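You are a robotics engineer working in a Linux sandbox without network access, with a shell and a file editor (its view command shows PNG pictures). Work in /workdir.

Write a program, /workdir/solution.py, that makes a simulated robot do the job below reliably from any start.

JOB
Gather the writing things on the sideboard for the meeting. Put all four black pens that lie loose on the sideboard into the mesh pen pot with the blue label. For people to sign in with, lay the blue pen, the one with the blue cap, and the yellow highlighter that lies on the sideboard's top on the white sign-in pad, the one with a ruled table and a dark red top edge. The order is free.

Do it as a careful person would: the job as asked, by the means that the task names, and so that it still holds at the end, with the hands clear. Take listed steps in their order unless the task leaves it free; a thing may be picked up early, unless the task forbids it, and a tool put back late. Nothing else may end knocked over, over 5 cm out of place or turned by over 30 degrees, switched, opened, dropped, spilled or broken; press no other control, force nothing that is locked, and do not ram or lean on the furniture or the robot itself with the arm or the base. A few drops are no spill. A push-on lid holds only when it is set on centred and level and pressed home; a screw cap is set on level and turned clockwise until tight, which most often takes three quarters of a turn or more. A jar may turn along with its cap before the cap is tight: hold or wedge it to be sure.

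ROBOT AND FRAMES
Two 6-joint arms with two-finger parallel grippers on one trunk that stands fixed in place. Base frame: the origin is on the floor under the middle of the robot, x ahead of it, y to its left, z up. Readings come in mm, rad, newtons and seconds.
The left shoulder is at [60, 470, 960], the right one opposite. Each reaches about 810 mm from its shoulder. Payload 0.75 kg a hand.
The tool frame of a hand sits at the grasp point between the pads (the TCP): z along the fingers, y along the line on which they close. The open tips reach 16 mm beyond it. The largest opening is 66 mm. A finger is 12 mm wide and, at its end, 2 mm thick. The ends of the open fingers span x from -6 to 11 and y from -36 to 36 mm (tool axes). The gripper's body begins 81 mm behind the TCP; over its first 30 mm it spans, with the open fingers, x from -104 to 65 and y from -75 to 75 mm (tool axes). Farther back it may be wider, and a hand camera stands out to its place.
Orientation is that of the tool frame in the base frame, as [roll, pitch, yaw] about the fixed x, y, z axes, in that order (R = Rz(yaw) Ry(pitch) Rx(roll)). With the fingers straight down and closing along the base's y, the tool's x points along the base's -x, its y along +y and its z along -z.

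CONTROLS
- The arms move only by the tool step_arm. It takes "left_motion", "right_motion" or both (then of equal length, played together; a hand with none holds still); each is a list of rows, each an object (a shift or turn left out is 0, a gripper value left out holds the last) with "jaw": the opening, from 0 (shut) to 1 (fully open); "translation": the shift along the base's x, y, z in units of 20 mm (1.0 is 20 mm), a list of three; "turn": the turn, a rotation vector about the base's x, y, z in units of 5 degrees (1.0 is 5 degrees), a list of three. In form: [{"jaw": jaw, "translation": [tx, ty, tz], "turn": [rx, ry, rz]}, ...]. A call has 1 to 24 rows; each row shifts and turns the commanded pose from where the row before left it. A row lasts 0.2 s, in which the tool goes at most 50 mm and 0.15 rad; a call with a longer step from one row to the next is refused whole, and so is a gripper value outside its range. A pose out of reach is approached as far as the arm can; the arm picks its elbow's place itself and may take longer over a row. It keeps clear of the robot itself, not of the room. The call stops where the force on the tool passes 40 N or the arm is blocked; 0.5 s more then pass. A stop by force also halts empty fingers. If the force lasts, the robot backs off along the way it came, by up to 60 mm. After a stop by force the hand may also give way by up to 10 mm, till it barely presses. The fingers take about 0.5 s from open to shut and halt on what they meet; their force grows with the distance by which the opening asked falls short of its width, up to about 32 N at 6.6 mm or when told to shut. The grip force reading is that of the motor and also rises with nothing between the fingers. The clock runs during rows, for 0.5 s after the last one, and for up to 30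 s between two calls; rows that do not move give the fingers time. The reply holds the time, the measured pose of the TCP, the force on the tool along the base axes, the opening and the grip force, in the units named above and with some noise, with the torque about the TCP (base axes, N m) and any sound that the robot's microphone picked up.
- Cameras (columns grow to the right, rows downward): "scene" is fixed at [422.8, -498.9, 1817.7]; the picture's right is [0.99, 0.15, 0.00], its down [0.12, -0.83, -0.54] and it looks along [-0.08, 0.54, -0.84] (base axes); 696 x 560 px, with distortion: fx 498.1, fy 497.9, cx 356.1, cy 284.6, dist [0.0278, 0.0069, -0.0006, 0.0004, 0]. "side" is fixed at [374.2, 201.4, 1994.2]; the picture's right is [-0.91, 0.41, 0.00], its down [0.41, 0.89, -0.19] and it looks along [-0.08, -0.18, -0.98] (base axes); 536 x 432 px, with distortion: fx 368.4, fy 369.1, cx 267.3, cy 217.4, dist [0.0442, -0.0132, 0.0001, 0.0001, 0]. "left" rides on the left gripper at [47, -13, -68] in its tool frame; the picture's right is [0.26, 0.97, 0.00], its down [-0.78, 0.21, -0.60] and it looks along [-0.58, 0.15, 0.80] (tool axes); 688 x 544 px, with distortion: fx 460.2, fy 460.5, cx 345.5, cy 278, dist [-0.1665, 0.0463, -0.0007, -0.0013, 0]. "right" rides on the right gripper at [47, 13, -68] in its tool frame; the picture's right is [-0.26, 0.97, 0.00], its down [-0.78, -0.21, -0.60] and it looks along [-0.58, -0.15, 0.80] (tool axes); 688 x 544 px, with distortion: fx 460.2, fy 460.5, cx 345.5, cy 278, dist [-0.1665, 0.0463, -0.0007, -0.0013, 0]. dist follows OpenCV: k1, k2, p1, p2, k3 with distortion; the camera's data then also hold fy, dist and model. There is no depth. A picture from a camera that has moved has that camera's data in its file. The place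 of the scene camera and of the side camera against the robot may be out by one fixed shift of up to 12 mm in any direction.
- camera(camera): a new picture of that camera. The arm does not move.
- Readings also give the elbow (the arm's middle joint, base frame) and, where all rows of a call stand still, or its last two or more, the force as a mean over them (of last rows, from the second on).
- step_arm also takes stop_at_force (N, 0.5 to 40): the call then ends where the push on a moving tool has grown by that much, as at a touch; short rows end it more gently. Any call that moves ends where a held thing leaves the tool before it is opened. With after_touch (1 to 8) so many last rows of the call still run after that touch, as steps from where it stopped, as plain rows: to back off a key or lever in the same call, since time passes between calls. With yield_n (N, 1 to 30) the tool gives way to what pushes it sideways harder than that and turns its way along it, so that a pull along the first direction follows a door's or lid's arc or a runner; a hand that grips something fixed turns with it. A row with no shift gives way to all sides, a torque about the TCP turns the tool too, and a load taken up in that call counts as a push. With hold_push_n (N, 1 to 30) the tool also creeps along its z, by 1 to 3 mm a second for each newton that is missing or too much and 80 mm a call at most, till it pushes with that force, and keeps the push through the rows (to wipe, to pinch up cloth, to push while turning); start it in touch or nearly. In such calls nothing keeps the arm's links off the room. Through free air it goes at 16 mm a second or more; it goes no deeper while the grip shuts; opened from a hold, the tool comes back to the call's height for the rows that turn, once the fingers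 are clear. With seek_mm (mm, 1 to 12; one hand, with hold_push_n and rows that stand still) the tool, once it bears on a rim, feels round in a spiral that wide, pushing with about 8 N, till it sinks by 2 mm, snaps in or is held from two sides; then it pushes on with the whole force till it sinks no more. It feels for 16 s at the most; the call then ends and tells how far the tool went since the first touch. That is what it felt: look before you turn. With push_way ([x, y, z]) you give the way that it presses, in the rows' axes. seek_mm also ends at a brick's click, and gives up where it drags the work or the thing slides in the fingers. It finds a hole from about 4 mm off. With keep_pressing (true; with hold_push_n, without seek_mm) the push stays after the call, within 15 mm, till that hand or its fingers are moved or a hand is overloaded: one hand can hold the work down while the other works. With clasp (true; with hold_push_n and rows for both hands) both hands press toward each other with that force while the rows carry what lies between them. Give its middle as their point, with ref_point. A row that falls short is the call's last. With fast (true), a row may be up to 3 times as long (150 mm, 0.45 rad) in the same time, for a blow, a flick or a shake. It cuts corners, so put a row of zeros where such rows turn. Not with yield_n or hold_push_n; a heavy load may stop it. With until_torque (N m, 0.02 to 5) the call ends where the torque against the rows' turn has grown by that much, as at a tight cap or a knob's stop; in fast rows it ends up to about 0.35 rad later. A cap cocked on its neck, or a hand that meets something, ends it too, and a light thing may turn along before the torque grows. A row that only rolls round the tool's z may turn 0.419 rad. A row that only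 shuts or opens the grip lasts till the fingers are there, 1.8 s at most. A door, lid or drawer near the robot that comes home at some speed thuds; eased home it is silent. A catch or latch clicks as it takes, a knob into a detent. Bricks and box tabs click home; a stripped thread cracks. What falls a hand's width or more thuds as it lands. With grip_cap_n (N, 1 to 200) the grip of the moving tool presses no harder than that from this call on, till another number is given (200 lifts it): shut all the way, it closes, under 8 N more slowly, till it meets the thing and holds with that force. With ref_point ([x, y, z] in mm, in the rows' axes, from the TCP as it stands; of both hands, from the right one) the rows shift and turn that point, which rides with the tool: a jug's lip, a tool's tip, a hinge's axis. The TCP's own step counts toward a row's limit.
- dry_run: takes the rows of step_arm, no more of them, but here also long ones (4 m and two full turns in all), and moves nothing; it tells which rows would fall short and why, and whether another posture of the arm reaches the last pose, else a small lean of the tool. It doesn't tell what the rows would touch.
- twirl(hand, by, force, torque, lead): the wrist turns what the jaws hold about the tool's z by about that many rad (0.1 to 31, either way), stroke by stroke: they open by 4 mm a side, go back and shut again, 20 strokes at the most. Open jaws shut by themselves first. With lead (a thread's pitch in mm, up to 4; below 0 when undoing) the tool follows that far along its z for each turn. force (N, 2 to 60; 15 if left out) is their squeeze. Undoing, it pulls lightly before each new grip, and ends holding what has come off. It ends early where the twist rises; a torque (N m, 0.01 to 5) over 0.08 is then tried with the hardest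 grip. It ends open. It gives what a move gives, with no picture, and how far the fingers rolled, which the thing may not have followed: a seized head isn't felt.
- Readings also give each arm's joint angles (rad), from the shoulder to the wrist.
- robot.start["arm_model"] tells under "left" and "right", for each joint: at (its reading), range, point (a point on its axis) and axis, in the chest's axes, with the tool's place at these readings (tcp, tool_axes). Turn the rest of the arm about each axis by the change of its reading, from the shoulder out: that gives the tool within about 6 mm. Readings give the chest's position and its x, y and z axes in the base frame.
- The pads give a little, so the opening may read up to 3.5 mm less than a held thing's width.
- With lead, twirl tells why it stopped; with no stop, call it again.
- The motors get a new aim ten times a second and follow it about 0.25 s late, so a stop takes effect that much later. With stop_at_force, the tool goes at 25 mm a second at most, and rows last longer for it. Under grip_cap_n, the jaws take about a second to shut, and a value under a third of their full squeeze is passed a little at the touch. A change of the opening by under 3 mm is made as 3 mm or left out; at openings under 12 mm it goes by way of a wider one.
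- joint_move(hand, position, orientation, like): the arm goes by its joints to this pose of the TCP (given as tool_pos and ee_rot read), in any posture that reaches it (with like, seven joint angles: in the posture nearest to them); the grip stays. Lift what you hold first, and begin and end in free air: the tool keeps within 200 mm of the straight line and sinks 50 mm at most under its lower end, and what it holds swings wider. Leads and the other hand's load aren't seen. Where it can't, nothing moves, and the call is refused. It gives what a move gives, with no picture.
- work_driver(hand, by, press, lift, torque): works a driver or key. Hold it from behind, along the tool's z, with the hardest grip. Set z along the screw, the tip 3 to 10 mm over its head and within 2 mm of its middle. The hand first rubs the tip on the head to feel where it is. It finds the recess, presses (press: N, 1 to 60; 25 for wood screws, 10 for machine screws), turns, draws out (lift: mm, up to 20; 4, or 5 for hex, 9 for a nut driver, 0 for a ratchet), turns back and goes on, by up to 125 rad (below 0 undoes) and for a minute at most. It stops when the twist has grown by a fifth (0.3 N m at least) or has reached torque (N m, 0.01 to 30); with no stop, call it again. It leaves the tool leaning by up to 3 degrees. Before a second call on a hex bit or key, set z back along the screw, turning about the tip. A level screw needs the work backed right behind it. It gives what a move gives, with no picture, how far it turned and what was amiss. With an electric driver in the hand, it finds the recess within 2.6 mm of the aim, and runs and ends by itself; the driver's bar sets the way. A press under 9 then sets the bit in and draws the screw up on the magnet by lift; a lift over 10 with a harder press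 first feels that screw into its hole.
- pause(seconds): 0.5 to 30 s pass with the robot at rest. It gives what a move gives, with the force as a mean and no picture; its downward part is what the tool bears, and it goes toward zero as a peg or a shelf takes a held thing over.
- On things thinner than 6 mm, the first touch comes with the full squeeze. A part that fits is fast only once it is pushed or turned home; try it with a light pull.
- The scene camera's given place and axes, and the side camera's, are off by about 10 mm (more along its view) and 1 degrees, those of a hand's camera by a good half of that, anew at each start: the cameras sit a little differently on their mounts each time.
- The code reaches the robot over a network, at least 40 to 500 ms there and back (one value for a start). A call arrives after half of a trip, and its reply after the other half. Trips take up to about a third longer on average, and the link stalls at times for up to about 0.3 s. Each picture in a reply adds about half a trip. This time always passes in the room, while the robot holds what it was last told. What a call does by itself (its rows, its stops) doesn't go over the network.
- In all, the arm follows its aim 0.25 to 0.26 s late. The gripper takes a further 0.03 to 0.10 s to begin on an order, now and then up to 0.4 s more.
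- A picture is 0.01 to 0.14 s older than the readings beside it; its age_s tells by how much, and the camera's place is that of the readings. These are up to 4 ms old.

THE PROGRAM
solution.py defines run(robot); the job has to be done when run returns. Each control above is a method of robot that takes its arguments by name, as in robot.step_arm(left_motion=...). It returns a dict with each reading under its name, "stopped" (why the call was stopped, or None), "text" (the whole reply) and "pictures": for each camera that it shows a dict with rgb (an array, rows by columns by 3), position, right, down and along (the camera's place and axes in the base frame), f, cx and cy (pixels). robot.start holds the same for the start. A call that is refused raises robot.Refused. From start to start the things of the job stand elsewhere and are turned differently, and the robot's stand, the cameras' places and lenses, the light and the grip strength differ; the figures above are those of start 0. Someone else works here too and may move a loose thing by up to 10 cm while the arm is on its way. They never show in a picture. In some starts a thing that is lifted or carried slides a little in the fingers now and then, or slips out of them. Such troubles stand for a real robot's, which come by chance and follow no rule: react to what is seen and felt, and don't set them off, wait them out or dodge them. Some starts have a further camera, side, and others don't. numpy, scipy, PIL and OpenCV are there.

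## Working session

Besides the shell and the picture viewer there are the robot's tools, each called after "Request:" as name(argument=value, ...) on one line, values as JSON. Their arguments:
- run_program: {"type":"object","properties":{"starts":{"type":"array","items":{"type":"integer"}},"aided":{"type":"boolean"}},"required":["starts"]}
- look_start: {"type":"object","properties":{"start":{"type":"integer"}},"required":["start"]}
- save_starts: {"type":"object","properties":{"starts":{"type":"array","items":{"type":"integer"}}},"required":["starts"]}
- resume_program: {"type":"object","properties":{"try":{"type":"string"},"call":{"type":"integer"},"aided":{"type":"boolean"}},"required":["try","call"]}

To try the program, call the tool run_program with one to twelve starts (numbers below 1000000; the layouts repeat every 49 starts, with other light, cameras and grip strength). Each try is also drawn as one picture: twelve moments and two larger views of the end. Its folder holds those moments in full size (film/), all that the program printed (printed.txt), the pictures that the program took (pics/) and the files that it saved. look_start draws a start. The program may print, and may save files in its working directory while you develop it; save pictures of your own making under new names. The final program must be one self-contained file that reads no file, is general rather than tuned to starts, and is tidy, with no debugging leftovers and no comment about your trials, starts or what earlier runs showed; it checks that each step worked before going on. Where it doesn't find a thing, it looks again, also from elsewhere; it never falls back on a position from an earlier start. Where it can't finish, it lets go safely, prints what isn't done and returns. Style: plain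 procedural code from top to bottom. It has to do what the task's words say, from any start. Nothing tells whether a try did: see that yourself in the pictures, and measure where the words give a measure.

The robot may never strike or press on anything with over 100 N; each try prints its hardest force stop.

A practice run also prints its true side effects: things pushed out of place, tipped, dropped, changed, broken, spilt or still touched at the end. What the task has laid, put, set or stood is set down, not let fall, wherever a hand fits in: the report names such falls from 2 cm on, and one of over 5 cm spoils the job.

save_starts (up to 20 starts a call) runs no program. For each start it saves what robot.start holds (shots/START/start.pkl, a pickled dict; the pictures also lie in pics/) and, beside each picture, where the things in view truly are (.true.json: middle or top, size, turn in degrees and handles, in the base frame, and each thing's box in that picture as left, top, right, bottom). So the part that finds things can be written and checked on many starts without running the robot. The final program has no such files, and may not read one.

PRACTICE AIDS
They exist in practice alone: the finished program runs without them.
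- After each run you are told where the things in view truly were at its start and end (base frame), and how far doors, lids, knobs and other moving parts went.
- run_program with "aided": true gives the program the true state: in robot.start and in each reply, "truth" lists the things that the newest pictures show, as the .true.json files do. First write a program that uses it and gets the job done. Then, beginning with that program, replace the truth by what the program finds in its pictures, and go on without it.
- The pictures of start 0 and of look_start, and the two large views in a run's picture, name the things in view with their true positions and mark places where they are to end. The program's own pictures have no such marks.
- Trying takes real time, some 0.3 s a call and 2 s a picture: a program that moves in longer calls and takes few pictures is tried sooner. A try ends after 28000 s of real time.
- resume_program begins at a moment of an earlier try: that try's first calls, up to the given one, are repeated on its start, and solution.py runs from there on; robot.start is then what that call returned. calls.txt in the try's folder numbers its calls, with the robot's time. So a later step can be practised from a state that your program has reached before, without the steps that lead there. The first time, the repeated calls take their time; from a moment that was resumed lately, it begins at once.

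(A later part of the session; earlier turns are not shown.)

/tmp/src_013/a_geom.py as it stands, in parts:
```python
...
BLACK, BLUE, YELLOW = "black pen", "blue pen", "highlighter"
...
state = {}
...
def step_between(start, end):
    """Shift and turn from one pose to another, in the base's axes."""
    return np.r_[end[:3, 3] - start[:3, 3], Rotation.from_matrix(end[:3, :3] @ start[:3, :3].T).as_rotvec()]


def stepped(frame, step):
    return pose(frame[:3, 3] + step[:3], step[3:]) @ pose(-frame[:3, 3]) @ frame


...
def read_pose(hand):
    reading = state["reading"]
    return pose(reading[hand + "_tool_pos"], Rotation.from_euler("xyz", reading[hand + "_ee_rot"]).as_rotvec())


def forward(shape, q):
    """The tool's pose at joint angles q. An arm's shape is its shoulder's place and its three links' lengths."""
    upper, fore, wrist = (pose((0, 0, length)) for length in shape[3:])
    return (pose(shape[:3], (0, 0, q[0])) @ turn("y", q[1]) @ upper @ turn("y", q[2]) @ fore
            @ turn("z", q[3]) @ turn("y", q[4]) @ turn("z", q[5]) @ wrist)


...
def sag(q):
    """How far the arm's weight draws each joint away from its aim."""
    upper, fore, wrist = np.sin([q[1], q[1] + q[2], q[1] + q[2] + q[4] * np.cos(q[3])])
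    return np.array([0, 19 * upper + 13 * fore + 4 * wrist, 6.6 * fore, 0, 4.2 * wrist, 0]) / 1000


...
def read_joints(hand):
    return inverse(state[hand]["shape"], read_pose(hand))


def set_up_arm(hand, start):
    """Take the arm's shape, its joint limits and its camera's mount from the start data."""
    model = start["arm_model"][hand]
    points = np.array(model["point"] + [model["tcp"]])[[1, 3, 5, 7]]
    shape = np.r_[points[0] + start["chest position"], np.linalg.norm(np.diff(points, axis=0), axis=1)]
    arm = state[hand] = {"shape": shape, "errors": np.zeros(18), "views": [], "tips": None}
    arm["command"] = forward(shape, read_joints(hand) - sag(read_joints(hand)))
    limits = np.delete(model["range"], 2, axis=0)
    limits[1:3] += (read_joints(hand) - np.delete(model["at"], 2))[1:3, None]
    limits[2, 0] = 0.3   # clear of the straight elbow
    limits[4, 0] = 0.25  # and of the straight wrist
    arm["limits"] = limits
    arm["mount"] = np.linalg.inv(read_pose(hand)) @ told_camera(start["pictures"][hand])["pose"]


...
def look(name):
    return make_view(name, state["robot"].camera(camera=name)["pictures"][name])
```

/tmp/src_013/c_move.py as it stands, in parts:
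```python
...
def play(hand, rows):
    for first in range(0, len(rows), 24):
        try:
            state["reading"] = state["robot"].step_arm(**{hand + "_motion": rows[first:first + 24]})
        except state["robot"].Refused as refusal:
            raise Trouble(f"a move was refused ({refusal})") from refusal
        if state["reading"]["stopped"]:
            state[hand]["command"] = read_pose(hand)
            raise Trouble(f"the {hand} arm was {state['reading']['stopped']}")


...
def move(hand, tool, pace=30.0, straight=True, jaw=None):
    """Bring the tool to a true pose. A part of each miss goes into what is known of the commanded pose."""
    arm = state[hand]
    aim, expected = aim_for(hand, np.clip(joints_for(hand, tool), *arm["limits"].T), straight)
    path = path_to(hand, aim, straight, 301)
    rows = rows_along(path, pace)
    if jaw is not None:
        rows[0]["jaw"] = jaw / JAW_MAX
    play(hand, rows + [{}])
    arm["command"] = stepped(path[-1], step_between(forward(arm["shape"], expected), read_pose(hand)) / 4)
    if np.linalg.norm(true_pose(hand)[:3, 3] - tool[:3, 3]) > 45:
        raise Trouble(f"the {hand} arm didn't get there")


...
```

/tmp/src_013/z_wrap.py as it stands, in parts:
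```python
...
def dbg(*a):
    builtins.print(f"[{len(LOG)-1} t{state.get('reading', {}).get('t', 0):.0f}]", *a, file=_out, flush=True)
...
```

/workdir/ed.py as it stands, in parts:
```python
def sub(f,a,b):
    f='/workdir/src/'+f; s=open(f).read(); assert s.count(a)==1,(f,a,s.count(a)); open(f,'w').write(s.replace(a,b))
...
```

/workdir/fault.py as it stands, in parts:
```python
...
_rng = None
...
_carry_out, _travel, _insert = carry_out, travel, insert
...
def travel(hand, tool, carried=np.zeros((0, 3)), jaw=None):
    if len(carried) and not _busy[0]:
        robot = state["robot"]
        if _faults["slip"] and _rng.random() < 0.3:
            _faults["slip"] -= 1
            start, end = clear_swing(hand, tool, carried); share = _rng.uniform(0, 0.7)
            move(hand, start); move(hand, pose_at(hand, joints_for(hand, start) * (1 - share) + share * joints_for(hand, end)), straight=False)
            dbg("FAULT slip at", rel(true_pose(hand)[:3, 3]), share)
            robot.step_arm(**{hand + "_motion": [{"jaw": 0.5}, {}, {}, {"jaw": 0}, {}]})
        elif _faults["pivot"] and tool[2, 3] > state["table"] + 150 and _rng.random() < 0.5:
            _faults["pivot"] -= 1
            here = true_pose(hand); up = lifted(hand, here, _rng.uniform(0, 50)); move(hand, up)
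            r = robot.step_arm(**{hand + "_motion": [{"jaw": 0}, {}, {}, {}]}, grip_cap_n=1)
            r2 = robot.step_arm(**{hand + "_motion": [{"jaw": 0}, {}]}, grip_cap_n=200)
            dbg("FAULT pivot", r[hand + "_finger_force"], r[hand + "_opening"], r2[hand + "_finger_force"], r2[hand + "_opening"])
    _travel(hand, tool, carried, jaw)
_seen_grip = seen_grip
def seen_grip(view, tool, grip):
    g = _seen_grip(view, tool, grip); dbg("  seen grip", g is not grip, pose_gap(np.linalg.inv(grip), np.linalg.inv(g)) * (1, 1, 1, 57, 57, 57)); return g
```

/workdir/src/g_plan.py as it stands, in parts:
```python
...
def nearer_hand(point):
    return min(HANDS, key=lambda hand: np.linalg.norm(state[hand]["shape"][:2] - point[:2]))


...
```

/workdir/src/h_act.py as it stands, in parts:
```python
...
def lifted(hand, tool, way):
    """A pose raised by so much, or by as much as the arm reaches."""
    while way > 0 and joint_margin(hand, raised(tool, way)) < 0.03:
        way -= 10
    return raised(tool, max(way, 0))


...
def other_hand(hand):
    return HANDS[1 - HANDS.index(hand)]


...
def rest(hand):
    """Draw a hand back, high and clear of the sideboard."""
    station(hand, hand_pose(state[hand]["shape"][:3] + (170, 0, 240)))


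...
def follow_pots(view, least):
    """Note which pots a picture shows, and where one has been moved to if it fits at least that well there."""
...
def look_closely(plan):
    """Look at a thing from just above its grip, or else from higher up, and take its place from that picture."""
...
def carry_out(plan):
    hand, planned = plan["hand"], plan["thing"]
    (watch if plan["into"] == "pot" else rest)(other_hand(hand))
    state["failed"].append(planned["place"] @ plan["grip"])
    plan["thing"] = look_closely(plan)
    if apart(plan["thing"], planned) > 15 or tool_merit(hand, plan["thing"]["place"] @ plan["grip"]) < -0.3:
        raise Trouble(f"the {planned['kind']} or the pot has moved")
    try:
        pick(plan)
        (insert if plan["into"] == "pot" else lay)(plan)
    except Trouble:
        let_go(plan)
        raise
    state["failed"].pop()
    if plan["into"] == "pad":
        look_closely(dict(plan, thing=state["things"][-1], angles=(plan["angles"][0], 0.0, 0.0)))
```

Request:
resume_program(try="014_start5", call=85, aided=true)

```text
start 5: the program ran to its end; ended at 160 s after 28 calls; force stops 0; side effects: none; picture: runs/015_start5/film.png
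truly, at the start (base frame, mm): gel pen middle [480.0, -326.0, 905.0], turned 88.0 degrees; blue-labelled pen pot middle [400.0, -412.0, 949.0], turned -47.0 degrees; gel pen middle [469.0, -311.0, 905.0], turned 90.0 degrees; gel pen middle [449.0, -287.0, 905.0], turned 90.0 degrees; gel pen middle [463.0, -275.0, 905.0], turned 91.0 degrees; gel pen middle [397.0, -3.0, 905.0], turned -90.0 degrees; sign-in pad middle [510.0, -121.0, 904.0], turned -90.0 degrees; highlighter middle [391.0, 297.0, 908.0], turned -90.0 degrees; highlighter cap middle [343.0, 297.0, 909.0], turned -90.0 degrees; start key middle [512.0, 501.0, 919.0], slid to -0.0 (shut 0.0, open 2.0); second key middle [512.0, 520.0, 919.0], slid to -0.0 (shut 0.0, open 2.0); minute key middle [512.0, 538.0, 919.0], slid to -0.0 (shut 0.0, open 2.0); digital timer middle [520.0, 520.0, 909.0], turned -90.0 degrees; pen cap middle [334.0, -3.0, 906.0], turned -90.0 degrees; pen cap middle [511.0, -287.0, 906.0], turned 90.0 degrees; pen cap middle [614.0, -250.0, 1015.0], turned -92.0 degrees
truly, at the end (base frame, mm): gel pen middle [481.0, -239.0, 905.0], turned 87.0 degrees; blue-labelled pen pot middle [426.0, -396.0, 949.0], turned -48.0 degrees; gel pen middle [477.0, -203.0, 913.0], turned 89.0 degrees; gel pen middle [449.0, -287.0, 905.0], turned 90.0 degrees; gel pen middle [463.0, -275.0, 905.0], turned 91.0 degrees; gel pen middle [397.0, -3.0, 905.0], turned -90.0 degrees; sign-in pad middle [510.0, -121.0, 904.0], turned -90.0 degrees; highlighter middle [391.0, 297.0, 908.0], turned -90.0 degrees; guest sign middle [577.0, -451.0, 1029.0], turned -90.0 degrees; chair sign middle [577.0, -451.0, 1014.0], turned -90.0 degrees; observer sign middle [577.0, -451.0, 998.0], turned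 -90.0 degrees; staff sign middle [577.0, -451.0, 983.0], turned -90.0 degrees; speaker sign middle [577.0, -451.0, 967.0], turned -90.0 degrees; minute taker sign middle [577.0, -451.0, 951.0], turned -90.0 degrees; pen cap middle [511.0, -287.0, 906.0], turned 90.0 degrees; pen cap middle [614.0, -250.0, 1015.0], turned -92.0 degrees
truly, parts that move: start key slides from 0 (shut) to 2 (open) mm: -0 at the start, -0 to -0 on the way, -0 at the end; second key slides from 0 (shut) to 2 (open) mm: -0 at the start, -0 to -0 on the way, -0 at the end; minute key slides from 0 (shut) to 2 (open) mm: -0 at the start, -0 to -0 on the way, -0 at the end; left drawer slides from 0 (shut) to 230 (open) mm: 36 at the start, 36 to 36 on the way, 36 at the end
0 [481.6, -247.4, 977.6] [16.3, 9.6, -0.2] [([400.0, -412.0, 949.0], -47.0)]
1 [481.2, -258.1, 988.7] [22.2, 12.7, 3.2] [([400.0, -412.0, 949.0], -47.0)]
2 [479.0, -268.7, 999.1] [21.3, 10.8, 3.4] [([400.0, -412.0, 949.0], -47.0)]
3 [476.4, -278.4, 1009.6] [22.6, 10.7, 3.8] [([400.0, -412.0, 949.0], -47.0)]
4 [473.4, -289.8, 1019.4] [21.1, 10.8, 4.6] [([400.0, -412.0, 949.0], -47.0)]
5 [469.8, -299.9, 1029.3] [18.4, 8.9, 3.0] [([400.0, -412.0, 949.0], -47.0)]
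6 [464.8, -309.9, 1040.3] [21.1, 10.4, 4.9] [([426.0, -396.0, 949.0], -48.0)]
7 [461.0, -320.6, 1049.9] [21.2, 8.3, 6.8] [([426.0, -396.0, 949.0], -48.0)]
8 [454.4, -331.2, 1061.1] [20.2, 8.2, 6.3] [([426.0, -396.0, 949.0], -48.0)]
9 [450.6, -341.8, 1069.1] [21.1, 7.8, 7.0] [([426.0, -396.0, 949.0], -48.0)]
10 [444.9, -351.4, 1077.9] [18.7, 6.4, 5.6] [([426.0, -396.0, 949.0], -48.0)]
11 [438.8, -361.1, 1088.1] [19.3, 6.1, 6.9] [([426.0, -396.0, 949.0], -48.0)]
12 [431.4, -369.4, 1097.8] [19.1, 6.6, 8.4] [([426.0, -396.0, 949.0], -48.0)]
13 [424.3, -378.7, 1105.7] [17.8, 5.9, 8.1] [([426.0, -396.0, 949.0], -48.0)]
```

```bash
cd /workdir && python - <<'E'
from ed import *
sub('a_geom.py','''    arm["command"] = forward(shape, read_joints(hand) - sag(read_joints(hand)))
''','''    guess_command(hand)
''')
sub('a_geom.py','''def set_up_arm(hand, start):''','''def guess_command(hand):
    """Tell the commanded pose from where the arm has come to rest."""
    q = read_joints(hand)
    state[hand].update(command=forward(state[hand]["shape"], q - sag(q)), moves=0)


def set_up_arm(hand, start):''')
sub('c_move.py','''            state[hand]["command"] = read_pose(hand)
''','''            guess_command(hand)
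''')
sub('c_move.py','''    arm["command"] = stepped(path[-1], step_between(forward(arm["shape"], expected), read_pose(hand)) / 4)
''','''    arm["moves"] += 1
    miss = step_between(forward(arm["shape"], expected), read_pose(hand))
    arm["command"] = stepped(path[-1], miss / min(arm["moves"] + 0.5, 4))
''')
sub('h_act.py','''    (watch if plan["into"] == "pot" else rest)(other_hand(hand))
    state["failed"].append(planned["place"] @ plan["grip"])
    plan["thing"] = look_closely(plan)
''','''    by_pot = planned["kind"] == BLACK and hand == nearer_hand(state["pots"][0]["at"])
    (watch if by_pot else rest)(other_hand(hand))
    state["failed"].append(planned["place"] @ plan["grip"])
    plan["thing"] = look_closely(plan)
    if by_pot:
        follow_pots(look(other_hand(hand)), 0.62)
''')
E
sed -i 's/^_wrap("follow_pots".*/_wrap("follow_pots", lambda r, *a: dbg("   pots", a[0]["hand"], a[1], [(rel((*p["at"], 0))[:2], p["seen"]) for p in state["pots"]]))/' src/z_wrap.py
python - <<'E'
s=open('/workdir/fault.py').read()
a=s.index('            r = robot.step_arm(**{hand + "_motion": [{"jaw": 0}, {}, {}, {}]}, grip_cap_n=1)'); b=s.index('    _travel(hand, tool, carried, jaw)')
s=s[:a]+'''            r = robot.step_arm(**{hand + "_motion": [{"jaw": 0}, {}, {}, {}]}, grip_cap_n=1)
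            h = _rng.uniform(2, 5)
            for _ in range(int(_rng.integers(1, 4))):
                robot.step_arm(**{hand + "_motion": [{"translation": [0, 0, h]}, {}, {"translation": [0, 0, -h]}, {}]}, fast=True)
            r2 = robot.step_arm(**{hand + "_motion": [{"jaw": 0}, {}]}, grip_cap_n=200)
            dbg("FAULT pivot", h, r[hand + "_finger_force"], r[hand + "_opening"], r2[hand + "_finger_force"], r2[hand + "_opening"])
'''+s[b:]
s=s.replace('up = lifted(hand, here, _rng.uniform(0, 50))','up = lifted(hand, here, _rng.uniform(40, 70))')
open('/workdir/fault.py','w').write(s)
E
(cat fault.py; echo 'FAULTS = {"slip": 1, "pivot": 3, "move": 2, "pot": 0}') > /tmp/f.py && ./build.sh /tmp/f.py
```

```text
(no output)
```

Request:
run_program(starts=[10,19,21,25], aided=true)

```text
start 10: the program ran to its end; ended at 514 s after 296 calls; force stops 0; side effects: none; picture: runs/016_start10/film.png
truly, at the start (base frame, mm): gel pen middle [580.0, -326.0, 905.0], turned 88.0 degrees; blue-labelled pen pot middle [505.0, -446.0, 949.0], turned 99.0 degrees; gel pen middle [569.0, -311.0, 905.0], turned 90.0 degrees; gel pen middle [549.0, -287.0, 905.0], turned 90.0 degrees; gel pen middle [563.0, -275.0, 905.0], turned 91.0 degrees; gel pen middle [497.0, -3.0, 905.0], turned -90.0 degrees; sign-in pad middle [610.0, -121.0, 904.0], turned -90.0 degrees; highlighter middle [491.0, 297.0, 908.0], turned -90.0 degrees; highlighter cap middle [443.0, 297.0, 909.0], turned -90.0 degrees; start key middle [612.0, 501.0, 919.0], slid to -0.0 (shut 0.0, open 2.0); pen cap middle [434.0, -3.0, 906.0], turned -90.0 degrees; second key middle [612.0, 520.0, 919.0], slid to -0.0 (shut 0.0, open 2.0); minute key middle [612.0, 538.0, 919.0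], slid to -0.0 (shut 0.0, open 2.0); digital timer middle [620.0, 520.0, 909.0], turned -90.0 degrees; pen cap middle [611.0, -287.0, 906.0], turned 90.0 degrees; left drawer middle [543.0, 484.0, 788.0], slid to 36.0 (shut 0.0, open 230.0)
truly, at the end (base frame, mm): blue-labelled pen pot middle [505.0, -446.0, 949.0], turned 99.0 degrees; gel pen middle [511.0, -455.0, 974.0], turned -78.0 degrees; gel pen middle [529.0, -454.0, 976.0], turned -158.0 degrees; gel pen middle [515.0, -467.0, 974.0], turned 16.0 degrees; gel pen middle [650.0, -124.0, 913.0], turned -99.0 degrees; sign-in pad middle [612.0, -171.0, 904.0], turned -84.0 degrees; highlighter middle [588.0, -176.0, 916.0], turned -129.0 degrees; pen cap middle [486.0, -435.0, 921.0], turned -78.0 degrees; pen cap middle [492.0, -447.0, 920.0], turned 16.0 degrees; pen cap middle [510.0, -431.0, 921.0], turned -158.0 degrees; printed paper slip middle [517.0, -608.0, 881.0], its own corners [[500.0, -583.0, 880.0], [500.0, -633.0, 880.0], [534.0, -633.0, 880.0], [534.0, -583.0, 880.0]], 100% lying open
truly, parts that move: start key slides from 0 (shut) to 2 (open) mm: -0 at the start, -0 to -0 on the way, -0 at the end; second key slides from 0 (shut) to 2 (open) mm: -0 at the start, -0 to -0 on the way, -0 at the end; minute key slides from 0 (shut) to 2 (open) mm: -0 at the start, -0 to -0 on the way, -0 at the end; left drawer slides from 0 (shut) to 230 (open) mm: 36 at the start, 36 to 36 on the way, 36 at the end; middle drawer slides from 0 (shut) to 230 (open) mm: 0 at the start, 0 to 0 on the way, 0 at the end
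Trying again, as the black pen isn't where it was.
Trying again, as the black pen isn't in the fingers.
Trying again, as the black pen isn't where it was.
Not done: 1 of the black pens weren't put into the pot.

start 19: the program ran to its end; ended at 546 s after 326 calls; force stops 0; side effects: none; picture: runs/016_start19/film.png
truly, at the start (base frame, mm): gel pen middle [530.0, -276.0, 905.0], turned 88.0 degrees; blue-labelled pen pot middle [458.0, -373.0, 949.0], turned 94.0 degrees; gel pen middle [519.0, -261.0, 905.0], turned 90.0 degrees; gel pen middle [499.0, -237.0, 905.0], turned 90.0 degrees; gel pen middle [513.0, -225.0, 905.0], turned 91.0 degrees; gel pen middle [447.0, 47.0, 905.0], turned -90.0 degrees; sign-in pad middle [560.0, -71.0, 904.0], turned -90.0 degrees; highlighter middle [441.0, 347.0, 908.0], turned -90.0 degrees; highlighter cap middle [393.0, 347.0, 909.0], turned -90.0 degrees; start key middle [562.0, 551.0, 919.0], slid to -0.0 (shut 0.0, open 2.0); second key middle [562.0, 570.0, 919.0], slid to -0.0 (shut 0.0, open 2.0); minute key middle [562.0, 588.0, 919.0], slid to -0.0 (shut 0.0, open 2.0); pen cap middle [384.0, 47.0, 906.0], turned -90.0 degrees; digital timer middle [570.0, 570.0, 909.0], turned -90.0 degrees; pen cap middle [561.0, -237.0, 906.0], turned 90.0 degrees; pen cap middle [575.0, -224.0, 906.0], turned 91.0 degrees
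truly, at the end (base frame, mm): gel pen middle [483.0, -379.0, 977.0], turned -1.0 degrees; blue-labelled pen pot middle [458.0, -373.0, 949.0], turned 94.0 degrees; gel pen middle [479.0, -391.0, 978.0], turned -50.0 degrees; gel pen middle [473.0, -359.0, 971.0], turned 104.0 degrees; gel pen middle [471.0, -371.0, 970.0], turned -29.0 degrees; gel pen middle [565.0, -107.0, 913.0], turned -90.0 degrees; sign-in pad middle [561.0, -69.0, 904.0], turned -90.0 degrees; highlighter middle [512.0, -38.0, 916.0], turned -120.0 degrees; pen cap middle [433.0, -370.0, 920.0], turned -29.0 degrees; pen cap middle [439.0, -356.0, 920.0], turned 104.0 degrees; pen cap middle [456.0, -382.0, 921.0], turned -50.0 degrees; pen cap middle [460.0, -368.0, 921.0], turned -1.0 degrees; printed paper slip middle [467.0, -558.0, 881.0], its own corners [[450.0, -533.0, 880.0], [450.0, -583.0, 880.0], [484.0, -583.0, 880.0], [484.0, -533.0, 880.0]], 100% lying open; guest sign middle [627.0, -401.0, 1029.0], turned -90.0 degrees
truly, parts that move: start key slides from 0 (shut) to 2 (open) mm: -0 at the start, -0 to -0 on the way, -0 at the end; second key slides from 0 (shut) to 2 (open) mm: -0 at the start, -0 to -0 on the way, -0 at the end; minute key slides from 0 (shut) to 2 (open) mm: -0 at the start, -0 to -0 on the way, -0 at the end; left drawer slides from 0 (shut) to 230 (open) mm: 36 at the start, 36 to 36 on the way, 36 at the end; middle drawer slides from 0 (shut) to 230 (open) mm: 0 at the start, 0 to 0 on the way, 0 at the end
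Trying again, as the black pen isn't in the fingers.
Trying again, as the black pen isn't where it was.
Trying again, as the black pen isn't where it was.
Trying again, as the black pen isn't in the fingers.
The job is done.

start 21: the program ran to its end; ended at 493 s after 292 calls; force stops 0; side effects: pen/cap was pushed out of place; pen/cap came off; picture: runs/016_start21/film.png
truly, at the start (base frame, mm): gel pen middle [480.0, -226.0, 905.0], turned 88.0 degrees; blue-labelled pen pot middle [403.0, -342.0, 949.0], turned -117.0 degrees; gel pen middle [469.0, -211.0, 905.0], turned 90.0 degrees; gel pen middle [449.0, -187.0, 905.0], turned 90.0 degrees; gel pen middle [463.0, -175.0, 905.0], turned 91.0 degrees; gel pen middle [397.0, 97.0, 905.0], turned -90.0 degrees; sign-in pad middle [510.0, -21.0, 904.0], turned -90.0 degrees; highlighter middle [391.0, 397.0, 908.0], turned -90.0 degrees; highlighter cap middle [343.0, 397.0, 909.0], turned -90.0 degrees; start key middle [512.0, 601.0, 919.0], slid to -0.0 (shut 0.0, open 2.0); pen cap middle [511.0, -187.0, 906.0], turned 90.0 degrees; second key middle [512.0, 620.0, 919.0], slid to -0.0 (shut 0.0, open 2.0); guest sign middle [577.0, -351.0, 1029.0], turned -90.0 degrees; pen cap middle [614.0, -150.0, 1015.0], turned -92.0 degrees; pen cap middle [525.0, -174.0, 906.0], turned 91.0 degrees; minute key middle [512.0, 639.0, 919.0], slid to -0.0 (shut 0.0, open 2.0)
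truly, at the end (base frame, mm): gel pen middle [412.0, -367.0, 976.0], turned -97.0 degrees; blue-labelled pen pot middle [406.0, -343.0, 949.0], turned -118.0 degrees; gel pen middle [417.0, -351.0, 970.0], turned -128.0 degrees; gel pen middle [398.0, -363.0, 972.0], turned -7.0 degrees; gel pen middle [421.0, -334.0, 959.0], turned 178.0 degrees; gel pen middle [491.0, -45.0, 913.0], turned -120.0 degrees; sign-in pad middle [511.0, -20.0, 904.0], turned -90.0 degrees; highlighter middle [499.0, -3.0, 916.0], turned -119.0 degrees; pen cap middle [383.0, -333.0, 920.0], turned -7.0 degrees; pen cap middle [397.0, -341.0, 921.0], turned -97.0 degrees; pen cap middle [392.0, -322.0, 921.0], turned -128.0 degrees; printed paper slip middle [417.0, -508.0, 881.0], its own corners [[400.0, -483.0, 880.0], [400.0, -533.0, 880.0], [434.0, -533.0, 880.0], [434.0, -483.0, 880.0]], 100% lying open; guest sign middle [577.0, -351.0, 1029.0], turned -90.0 degrees; big pump bottle middle [557.0, -602.0, 1160.0], turned -90.0 degrees; chair sign middle [577.0, -351.0, 1014.0], turned -90.0 degrees; observer sign middle [577.0, -351.0, 998.0], turned -90.0 degrees
truly, parts that move: start key slides from 0 (shut) to 2 (open) mm: -0 at the start, -0 to -0 on the way, -0 at the end; second key slides from 0 (shut) to 2 (open) mm: -0 at the start, -0 to -0 on the way, -0 at the end; minute key slides from 0 (shut) to 2 (open) mm: -0 at the start, -0 to -0 on the way, -0 at the end; left drawer slides from 0 (shut) to 230 (open) mm: 36 at the start, 36 to 36 on the way, 36 at the end; water pump slides from 0 (shut) to 28 (open) mm: -0 at the start, -0 to -0 on the way, -0 at the end; middle drawer slides from 0 (shut) to 230 (open) mm: 0 at the start, 0 to 0 on the way, 0 at the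 end
Trying again, as the right arm was stopped in row 7 (right hand): the held thing left the tool; the commanded pose is now the measured one.
Trying again, as the black pen isn't where it was.
Trying again, as the highlighter isn't in the fingers.
The job is done.

start 25: the program ran to its end; ended at 450 s after 254 calls; force stops 0; side effects: none; picture: runs/016_start25/film.png
truly, at the start (base frame, mm): gel pen middle [530.0, -276.0, 905.0], turned 88.0 degrees; blue-labelled pen pot middle [459.0, -375.0, 949.0], turned 68.0 degrees; gel pen middle [519.0, -261.0, 905.0], turned 90.0 degrees; gel pen middle [499.0, -237.0, 905.0], turned 90.0 degrees; gel pen middle [513.0, -225.0, 905.0], turned 91.0 degrees; gel pen middle [447.0, 47.0, 905.0], turned -90.0 degrees; sign-in pad middle [560.0, -71.0, 904.0], turned -90.0 degrees; highlighter middle [441.0, 347.0, 908.0], turned -90.0 degrees; highlighter cap middle [393.0, 347.0, 909.0], turned -90.0 degrees; start key middle [562.0, 551.0, 919.0], slid to -0.0 (shut 0.0, open 2.0); second key middle [562.0, 570.0, 919.0], slid to -0.0 (shut 0.0, open 2.0); minute key middle [562.0, 588.0, 919.0], slid to -0.0 (shut 0.0, open 2.0); digital timer middle [570.0, 570.0, 909.0], turned -90.0 degrees; pen cap middle [384.0, 47.0, 906.0], turned -90.0 degrees; pen cap middle [561.0, -237.0, 906.0], turned 90.0 degrees; pen cap middle [575.0, -224.0, 906.0], turned 91.0 degrees
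truly, at the end (base frame, mm): gel pen middle [463.0, -397.0, 972.0], turned 14.0 degrees; blue-labelled pen pot middle [459.0, -375.0, 949.0], turned 68.0 degrees; gel pen middle [479.0, -372.0, 971.0], turned -66.0 degrees; gel pen middle [472.0, -380.0, 974.0], turned -104.0 degrees; gel pen middle [471.0, -390.0, 973.0], turned -102.0 degrees; gel pen middle [565.0, -106.0, 913.0], turned -90.0 degrees; sign-in pad middle [560.0, -70.0, 904.0], turned -90.0 degrees; highlighter middle [522.0, -44.0, 916.0], turned -116.0 degrees; pen cap middle [433.0, -381.0, 920.0], turned 14.0 degrees; pen cap middle [441.0, -373.0, 921.0], turned -102.0 degrees; pen cap middle [444.0, -362.0, 921.0], turned -104.0 degrees; pen cap middle [450.0, -350.0, 920.0], turned -66.0 degrees; printed paper slip middle [467.0, -558.0, 881.0], its own corners [[450.0, -533.0, 880.0], [450.0, -583.0, 880.0], [484.0, -583.0, 880.0], [484.0, -533.0, 880.0]], 100% lying open; guest sign middle [627.0, -401.0, 1029.0], turned -90.0 degrees; chair sign middle [627.0, -401.0, 1014.0], turned -90.0 degrees
truly, parts that move: start key slides from 0 (shut) to 2 (open) mm: -0 at the start, -0 to -0 on the way, -0 at the end; second key slides from 0 (shut) to 2 (open) mm: -0 at the start, -0 to -0 on the way, -0 at the end; minute key slides from 0 (shut) to 2 (open) mm: -0 at the start, -0 to -0 on the way, -0 at the end; left drawer slides from 0 (shut) to 230 (open) mm: 36 at the start, 36 to 36 on the way, 36 at the end; middle drawer slides from 0 (shut) to 230 (open) mm: 0 at the start, 0 to 0 on the way, 0 at the end
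Trying again, as there is no clear way.
Trying again, as there is no clear way.
Trying again, as the black pen isn't where it was.
The job is done.
```

```bash
cd /workdir; ls; ls runs | tail -30; wc -l src/*; cat build.sh; cat fault.py
```

```text
__pycache__
build.sh
cam17.pkl
cand_set_008_start0.pkl
cand_set_old.pkl
crop.py
cues.pkl
dev.py
dev2.py
e1.py
e2.py
e3.py
ed.py
explib.py
fault.py
fits_0.5_0.06_1.pkl
fits_004_start0.pkl
fits_004_start7.pkl
fits_0_0.04_0.pkl
fits_0_0.04_1.pkl
fits_0_0.1_0.pkl
fits_0_0.1_1.pkl
fits_1_0.04_0.pkl
hover.pkl
kinds.pkl
mkhover.py
mkmoves.py
mkset.py
mlog.py
mont.py
moves.pkl
o0.txt
o7.txt
p0.txt
p1.txt
padfit.py
pics
pl.py
pos.pkl
rows_set_008_start0.pkl
rows_set_010_start1.pkl
rows_set_010_start16.pkl
rows_set_old.pkl
runs
set_008_start0.pkl
set_009_start1.pkl
set_009_start16.pkl
set_009_start4.pkl
set_010_start1.pkl
set_010_start16.pkl
set_010_start4.pkl
set_old.pkl
shots
solution.py
src
start0
summ.py
summ2.py
t1.py
t10.py
t11.py
t12.py
t13.py
t14.py
t15.py
t16.py
t17.py
t18.py
t19.py
t2.py
t20.py
t21.py
t22.py
t23.py
t24.py
t25.py
t26.py
t27.py
t28.py
t29.py
t3.py
t30.py
t31.py
t32.py
t33.py
t34.py
t35.py
t36.py
t37.py
t38.py
t39.py
t4.py
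t40.py
t41.py
t42.py
t43.py
t44.py
t45.py
t46.py
t47.py
t48.py
t49.py
t5.py
t50.py
t51.py
t52.py
t53.py
t54.py
t55.py
t56.py
t57.py
t58.py
t59.py
t6.py
t60.py
t61.py
t62.py
t63.py
t64.py
t65.py
t7.py
t8.py
t9.py
v
views.pkl
vis.py
x1.py
x2.py
010_start4
011_start0
011_start12
011_start34
011_start37
011_start38
011_start9
012_start0
012_start1019
012_start103
012_start37
012_start59
012_start73
013_start51
013_start52
013_start54
013_start55
013_start57
013_start60
013_start62
013_start63
014_start2
014_start3
014_start5
014_start8
015_start5
016_start10
016_start19
016_start21
016_start25
  268 src/a_geom.py
  142 src/b_pad.py
   78 src/c_move.py
   81 src/d_calib.py
  243 src/e_find.py
  189 src/g_plan.py
  276 src/h_act.py
  103 src/y_main.py
   74 src/z_wrap.py
 1454 total
#!/bin/bash
# usage: build.sh [extra.py]  -> development build with logging
cd /workdir; cat src/[a-y]_*.py $1 src/z_wrap.py > solution.py; python -m py_compile solution.py


# development only: injected faults
_rng = None
_faults = {"slip": 0, "pivot": 0, "move": 0, "pot": 0}
_busy = [False]
def _init():
    global _rng
    if _rng is None:
        _rng = np.random.default_rng(int(abs(state["robot"].start["pictures"]["scene"]["position"][0] * 10)))
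        _faults.update(FAULTS)
_carry_out, _travel, _insert = carry_out, travel, insert
def _free_spots(thing):
    top = np.linalg.inv(state["top"])
    boxes = [(-148.5, 148.5, -105, 105), (-31, 165, -367, -293), (-150, 150, 135, 365), (-25, 45, 610, 675)]
    for _ in range(400):
        a = _rng.uniform(0, 2 * np.pi); d = _rng.uniform(35, 100) * np.array([np.cos(a), np.sin(a), 0])
        place = pose(d) @ thing["place"] @ pose((70, 0, 0), (0, 0, _rng.choice([0, _rng.uniform(-.6, .6)]))) @ pose((-70, 0, 0))
        t = dict(thing, place=place); q = apply(top, axis_points(t["kind"], place)); r = RADIUS[t["kind"]] + 5
        if any(((q[:, 0] > a - r) & (q[:, 0] < b + r) & (q[:, 1] > c - r) & (q[:, 1] < d + r)).any() for a, b, c, d in boxes): continue
        if q[15, 0] < -125 or q[:, 0].max() > 170: continue
        if any(np.linalg.norm(axis_points(t["kind"], place)[:, :2] - o["at"], axis=1).min() < 50 + r for o in state["pots"]): continue
        if any(gap_between(t, o) < 15 for o in state["things"] if o is not thing): continue
        yield place
def carry_out(plan):
    _init(); thing = plan["thing"]
    if _faults["move"] and not on_pad(middle_of(thing)) and _rng.random() < 0.5:
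        for place in itertools.islice(_free_spots(thing), 4):
            fake = plan_onto_pad(thing, [(0, place)])
            if fake and fake["merit"] > -0.3:
                _faults["move"] -= 1; _busy[0] = True
                dbg("FAULT move", _th(thing), "->", _th(dict(thing, place=place)))
                rest(other_hand(fake["hand"])); fake["thing"] = look_closely(fake); pick(fake); lay(fake); rest(fake["hand"])
                state["things"][-1] = thing; _busy[0] = False
                break
    _carry_out(plan)
def insert(plan):
    if _faults["pot"] and _rng.random() < 0.5:
        _faults["pot"] -= 1; a = _rng.uniform(0.6, 2.2); d = _rng.uniform(25, 55) * np.array([np.cos(a), np.sin(a)])
        dbg("FAULT pot belief", d); state["pots"][0]["at"] = state["pots"][0]["at"] + d
    _insert(plan)
def travel(hand, tool, carried=np.zeros((0, 3)), jaw=None):
    if len(carried) and not _busy[0]:
        robot = state["robot"]
        if _faults["slip"] and _rng.random() < 0.3:
            _faults["slip"] -= 1
            start, end = clear_swing(hand, tool, carried); share = _rng.uniform(0, 0.7)
            move(hand, start); move(hand, pose_at(hand, joints_for(hand, start) * (1 - share) + share * joints_for(hand, end)), straight=False)
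            dbg("FAULT slip at", rel(true_pose(hand)[:3, 3]), share)
            robot.step_arm(**{hand + "_motion": [{"jaw": 0.5}, {}, {}, {"jaw": 0}, {}]})
        elif _faults["pivot"] and tool[2, 3] > state["table"] + 150 and _rng.random() < 0.5:
            _faults["pivot"] -= 1
            here = true_pose(hand); up = lifted(hand, here, _rng.uniform(40, 70)); move(hand, up)
            r = robot.step_arm(**{hand + "_motion": [{"jaw": 0}, {}, {}, {}]}, grip_cap_n=1)
            h = _rng.uniform(2, 5)
            for _ in range(int(_rng.integers(1, 4))):
                robot.step_arm(**{hand + "_motion": [{"translation": [0, 0, h]}, {}, {"translation": [0, 0, -h]}, {}]}, fast=True)
            r2 = robot.step_arm(**{hand + "_motion": [{"jaw": 0}, {}]}, grip_cap_n=200)
            dbg("FAULT pivot", h, r[hand + "_finger_force"], r[hand + "_opening"], r2[hand + "_finger_force"], r2[hand + "_opening"])
    _travel(hand, tool, carried, jaw)
_seen_grip = seen_grip
def seen_grip(view, tool, grip):
    g = _seen_grip(view, tool, grip); dbg("  seen grip", g is not grip, pose_gap(np.linalg.inv(grip), np.linalg.inv(g)) * (1, 1, 1, 57, 57, 57)); return g
```

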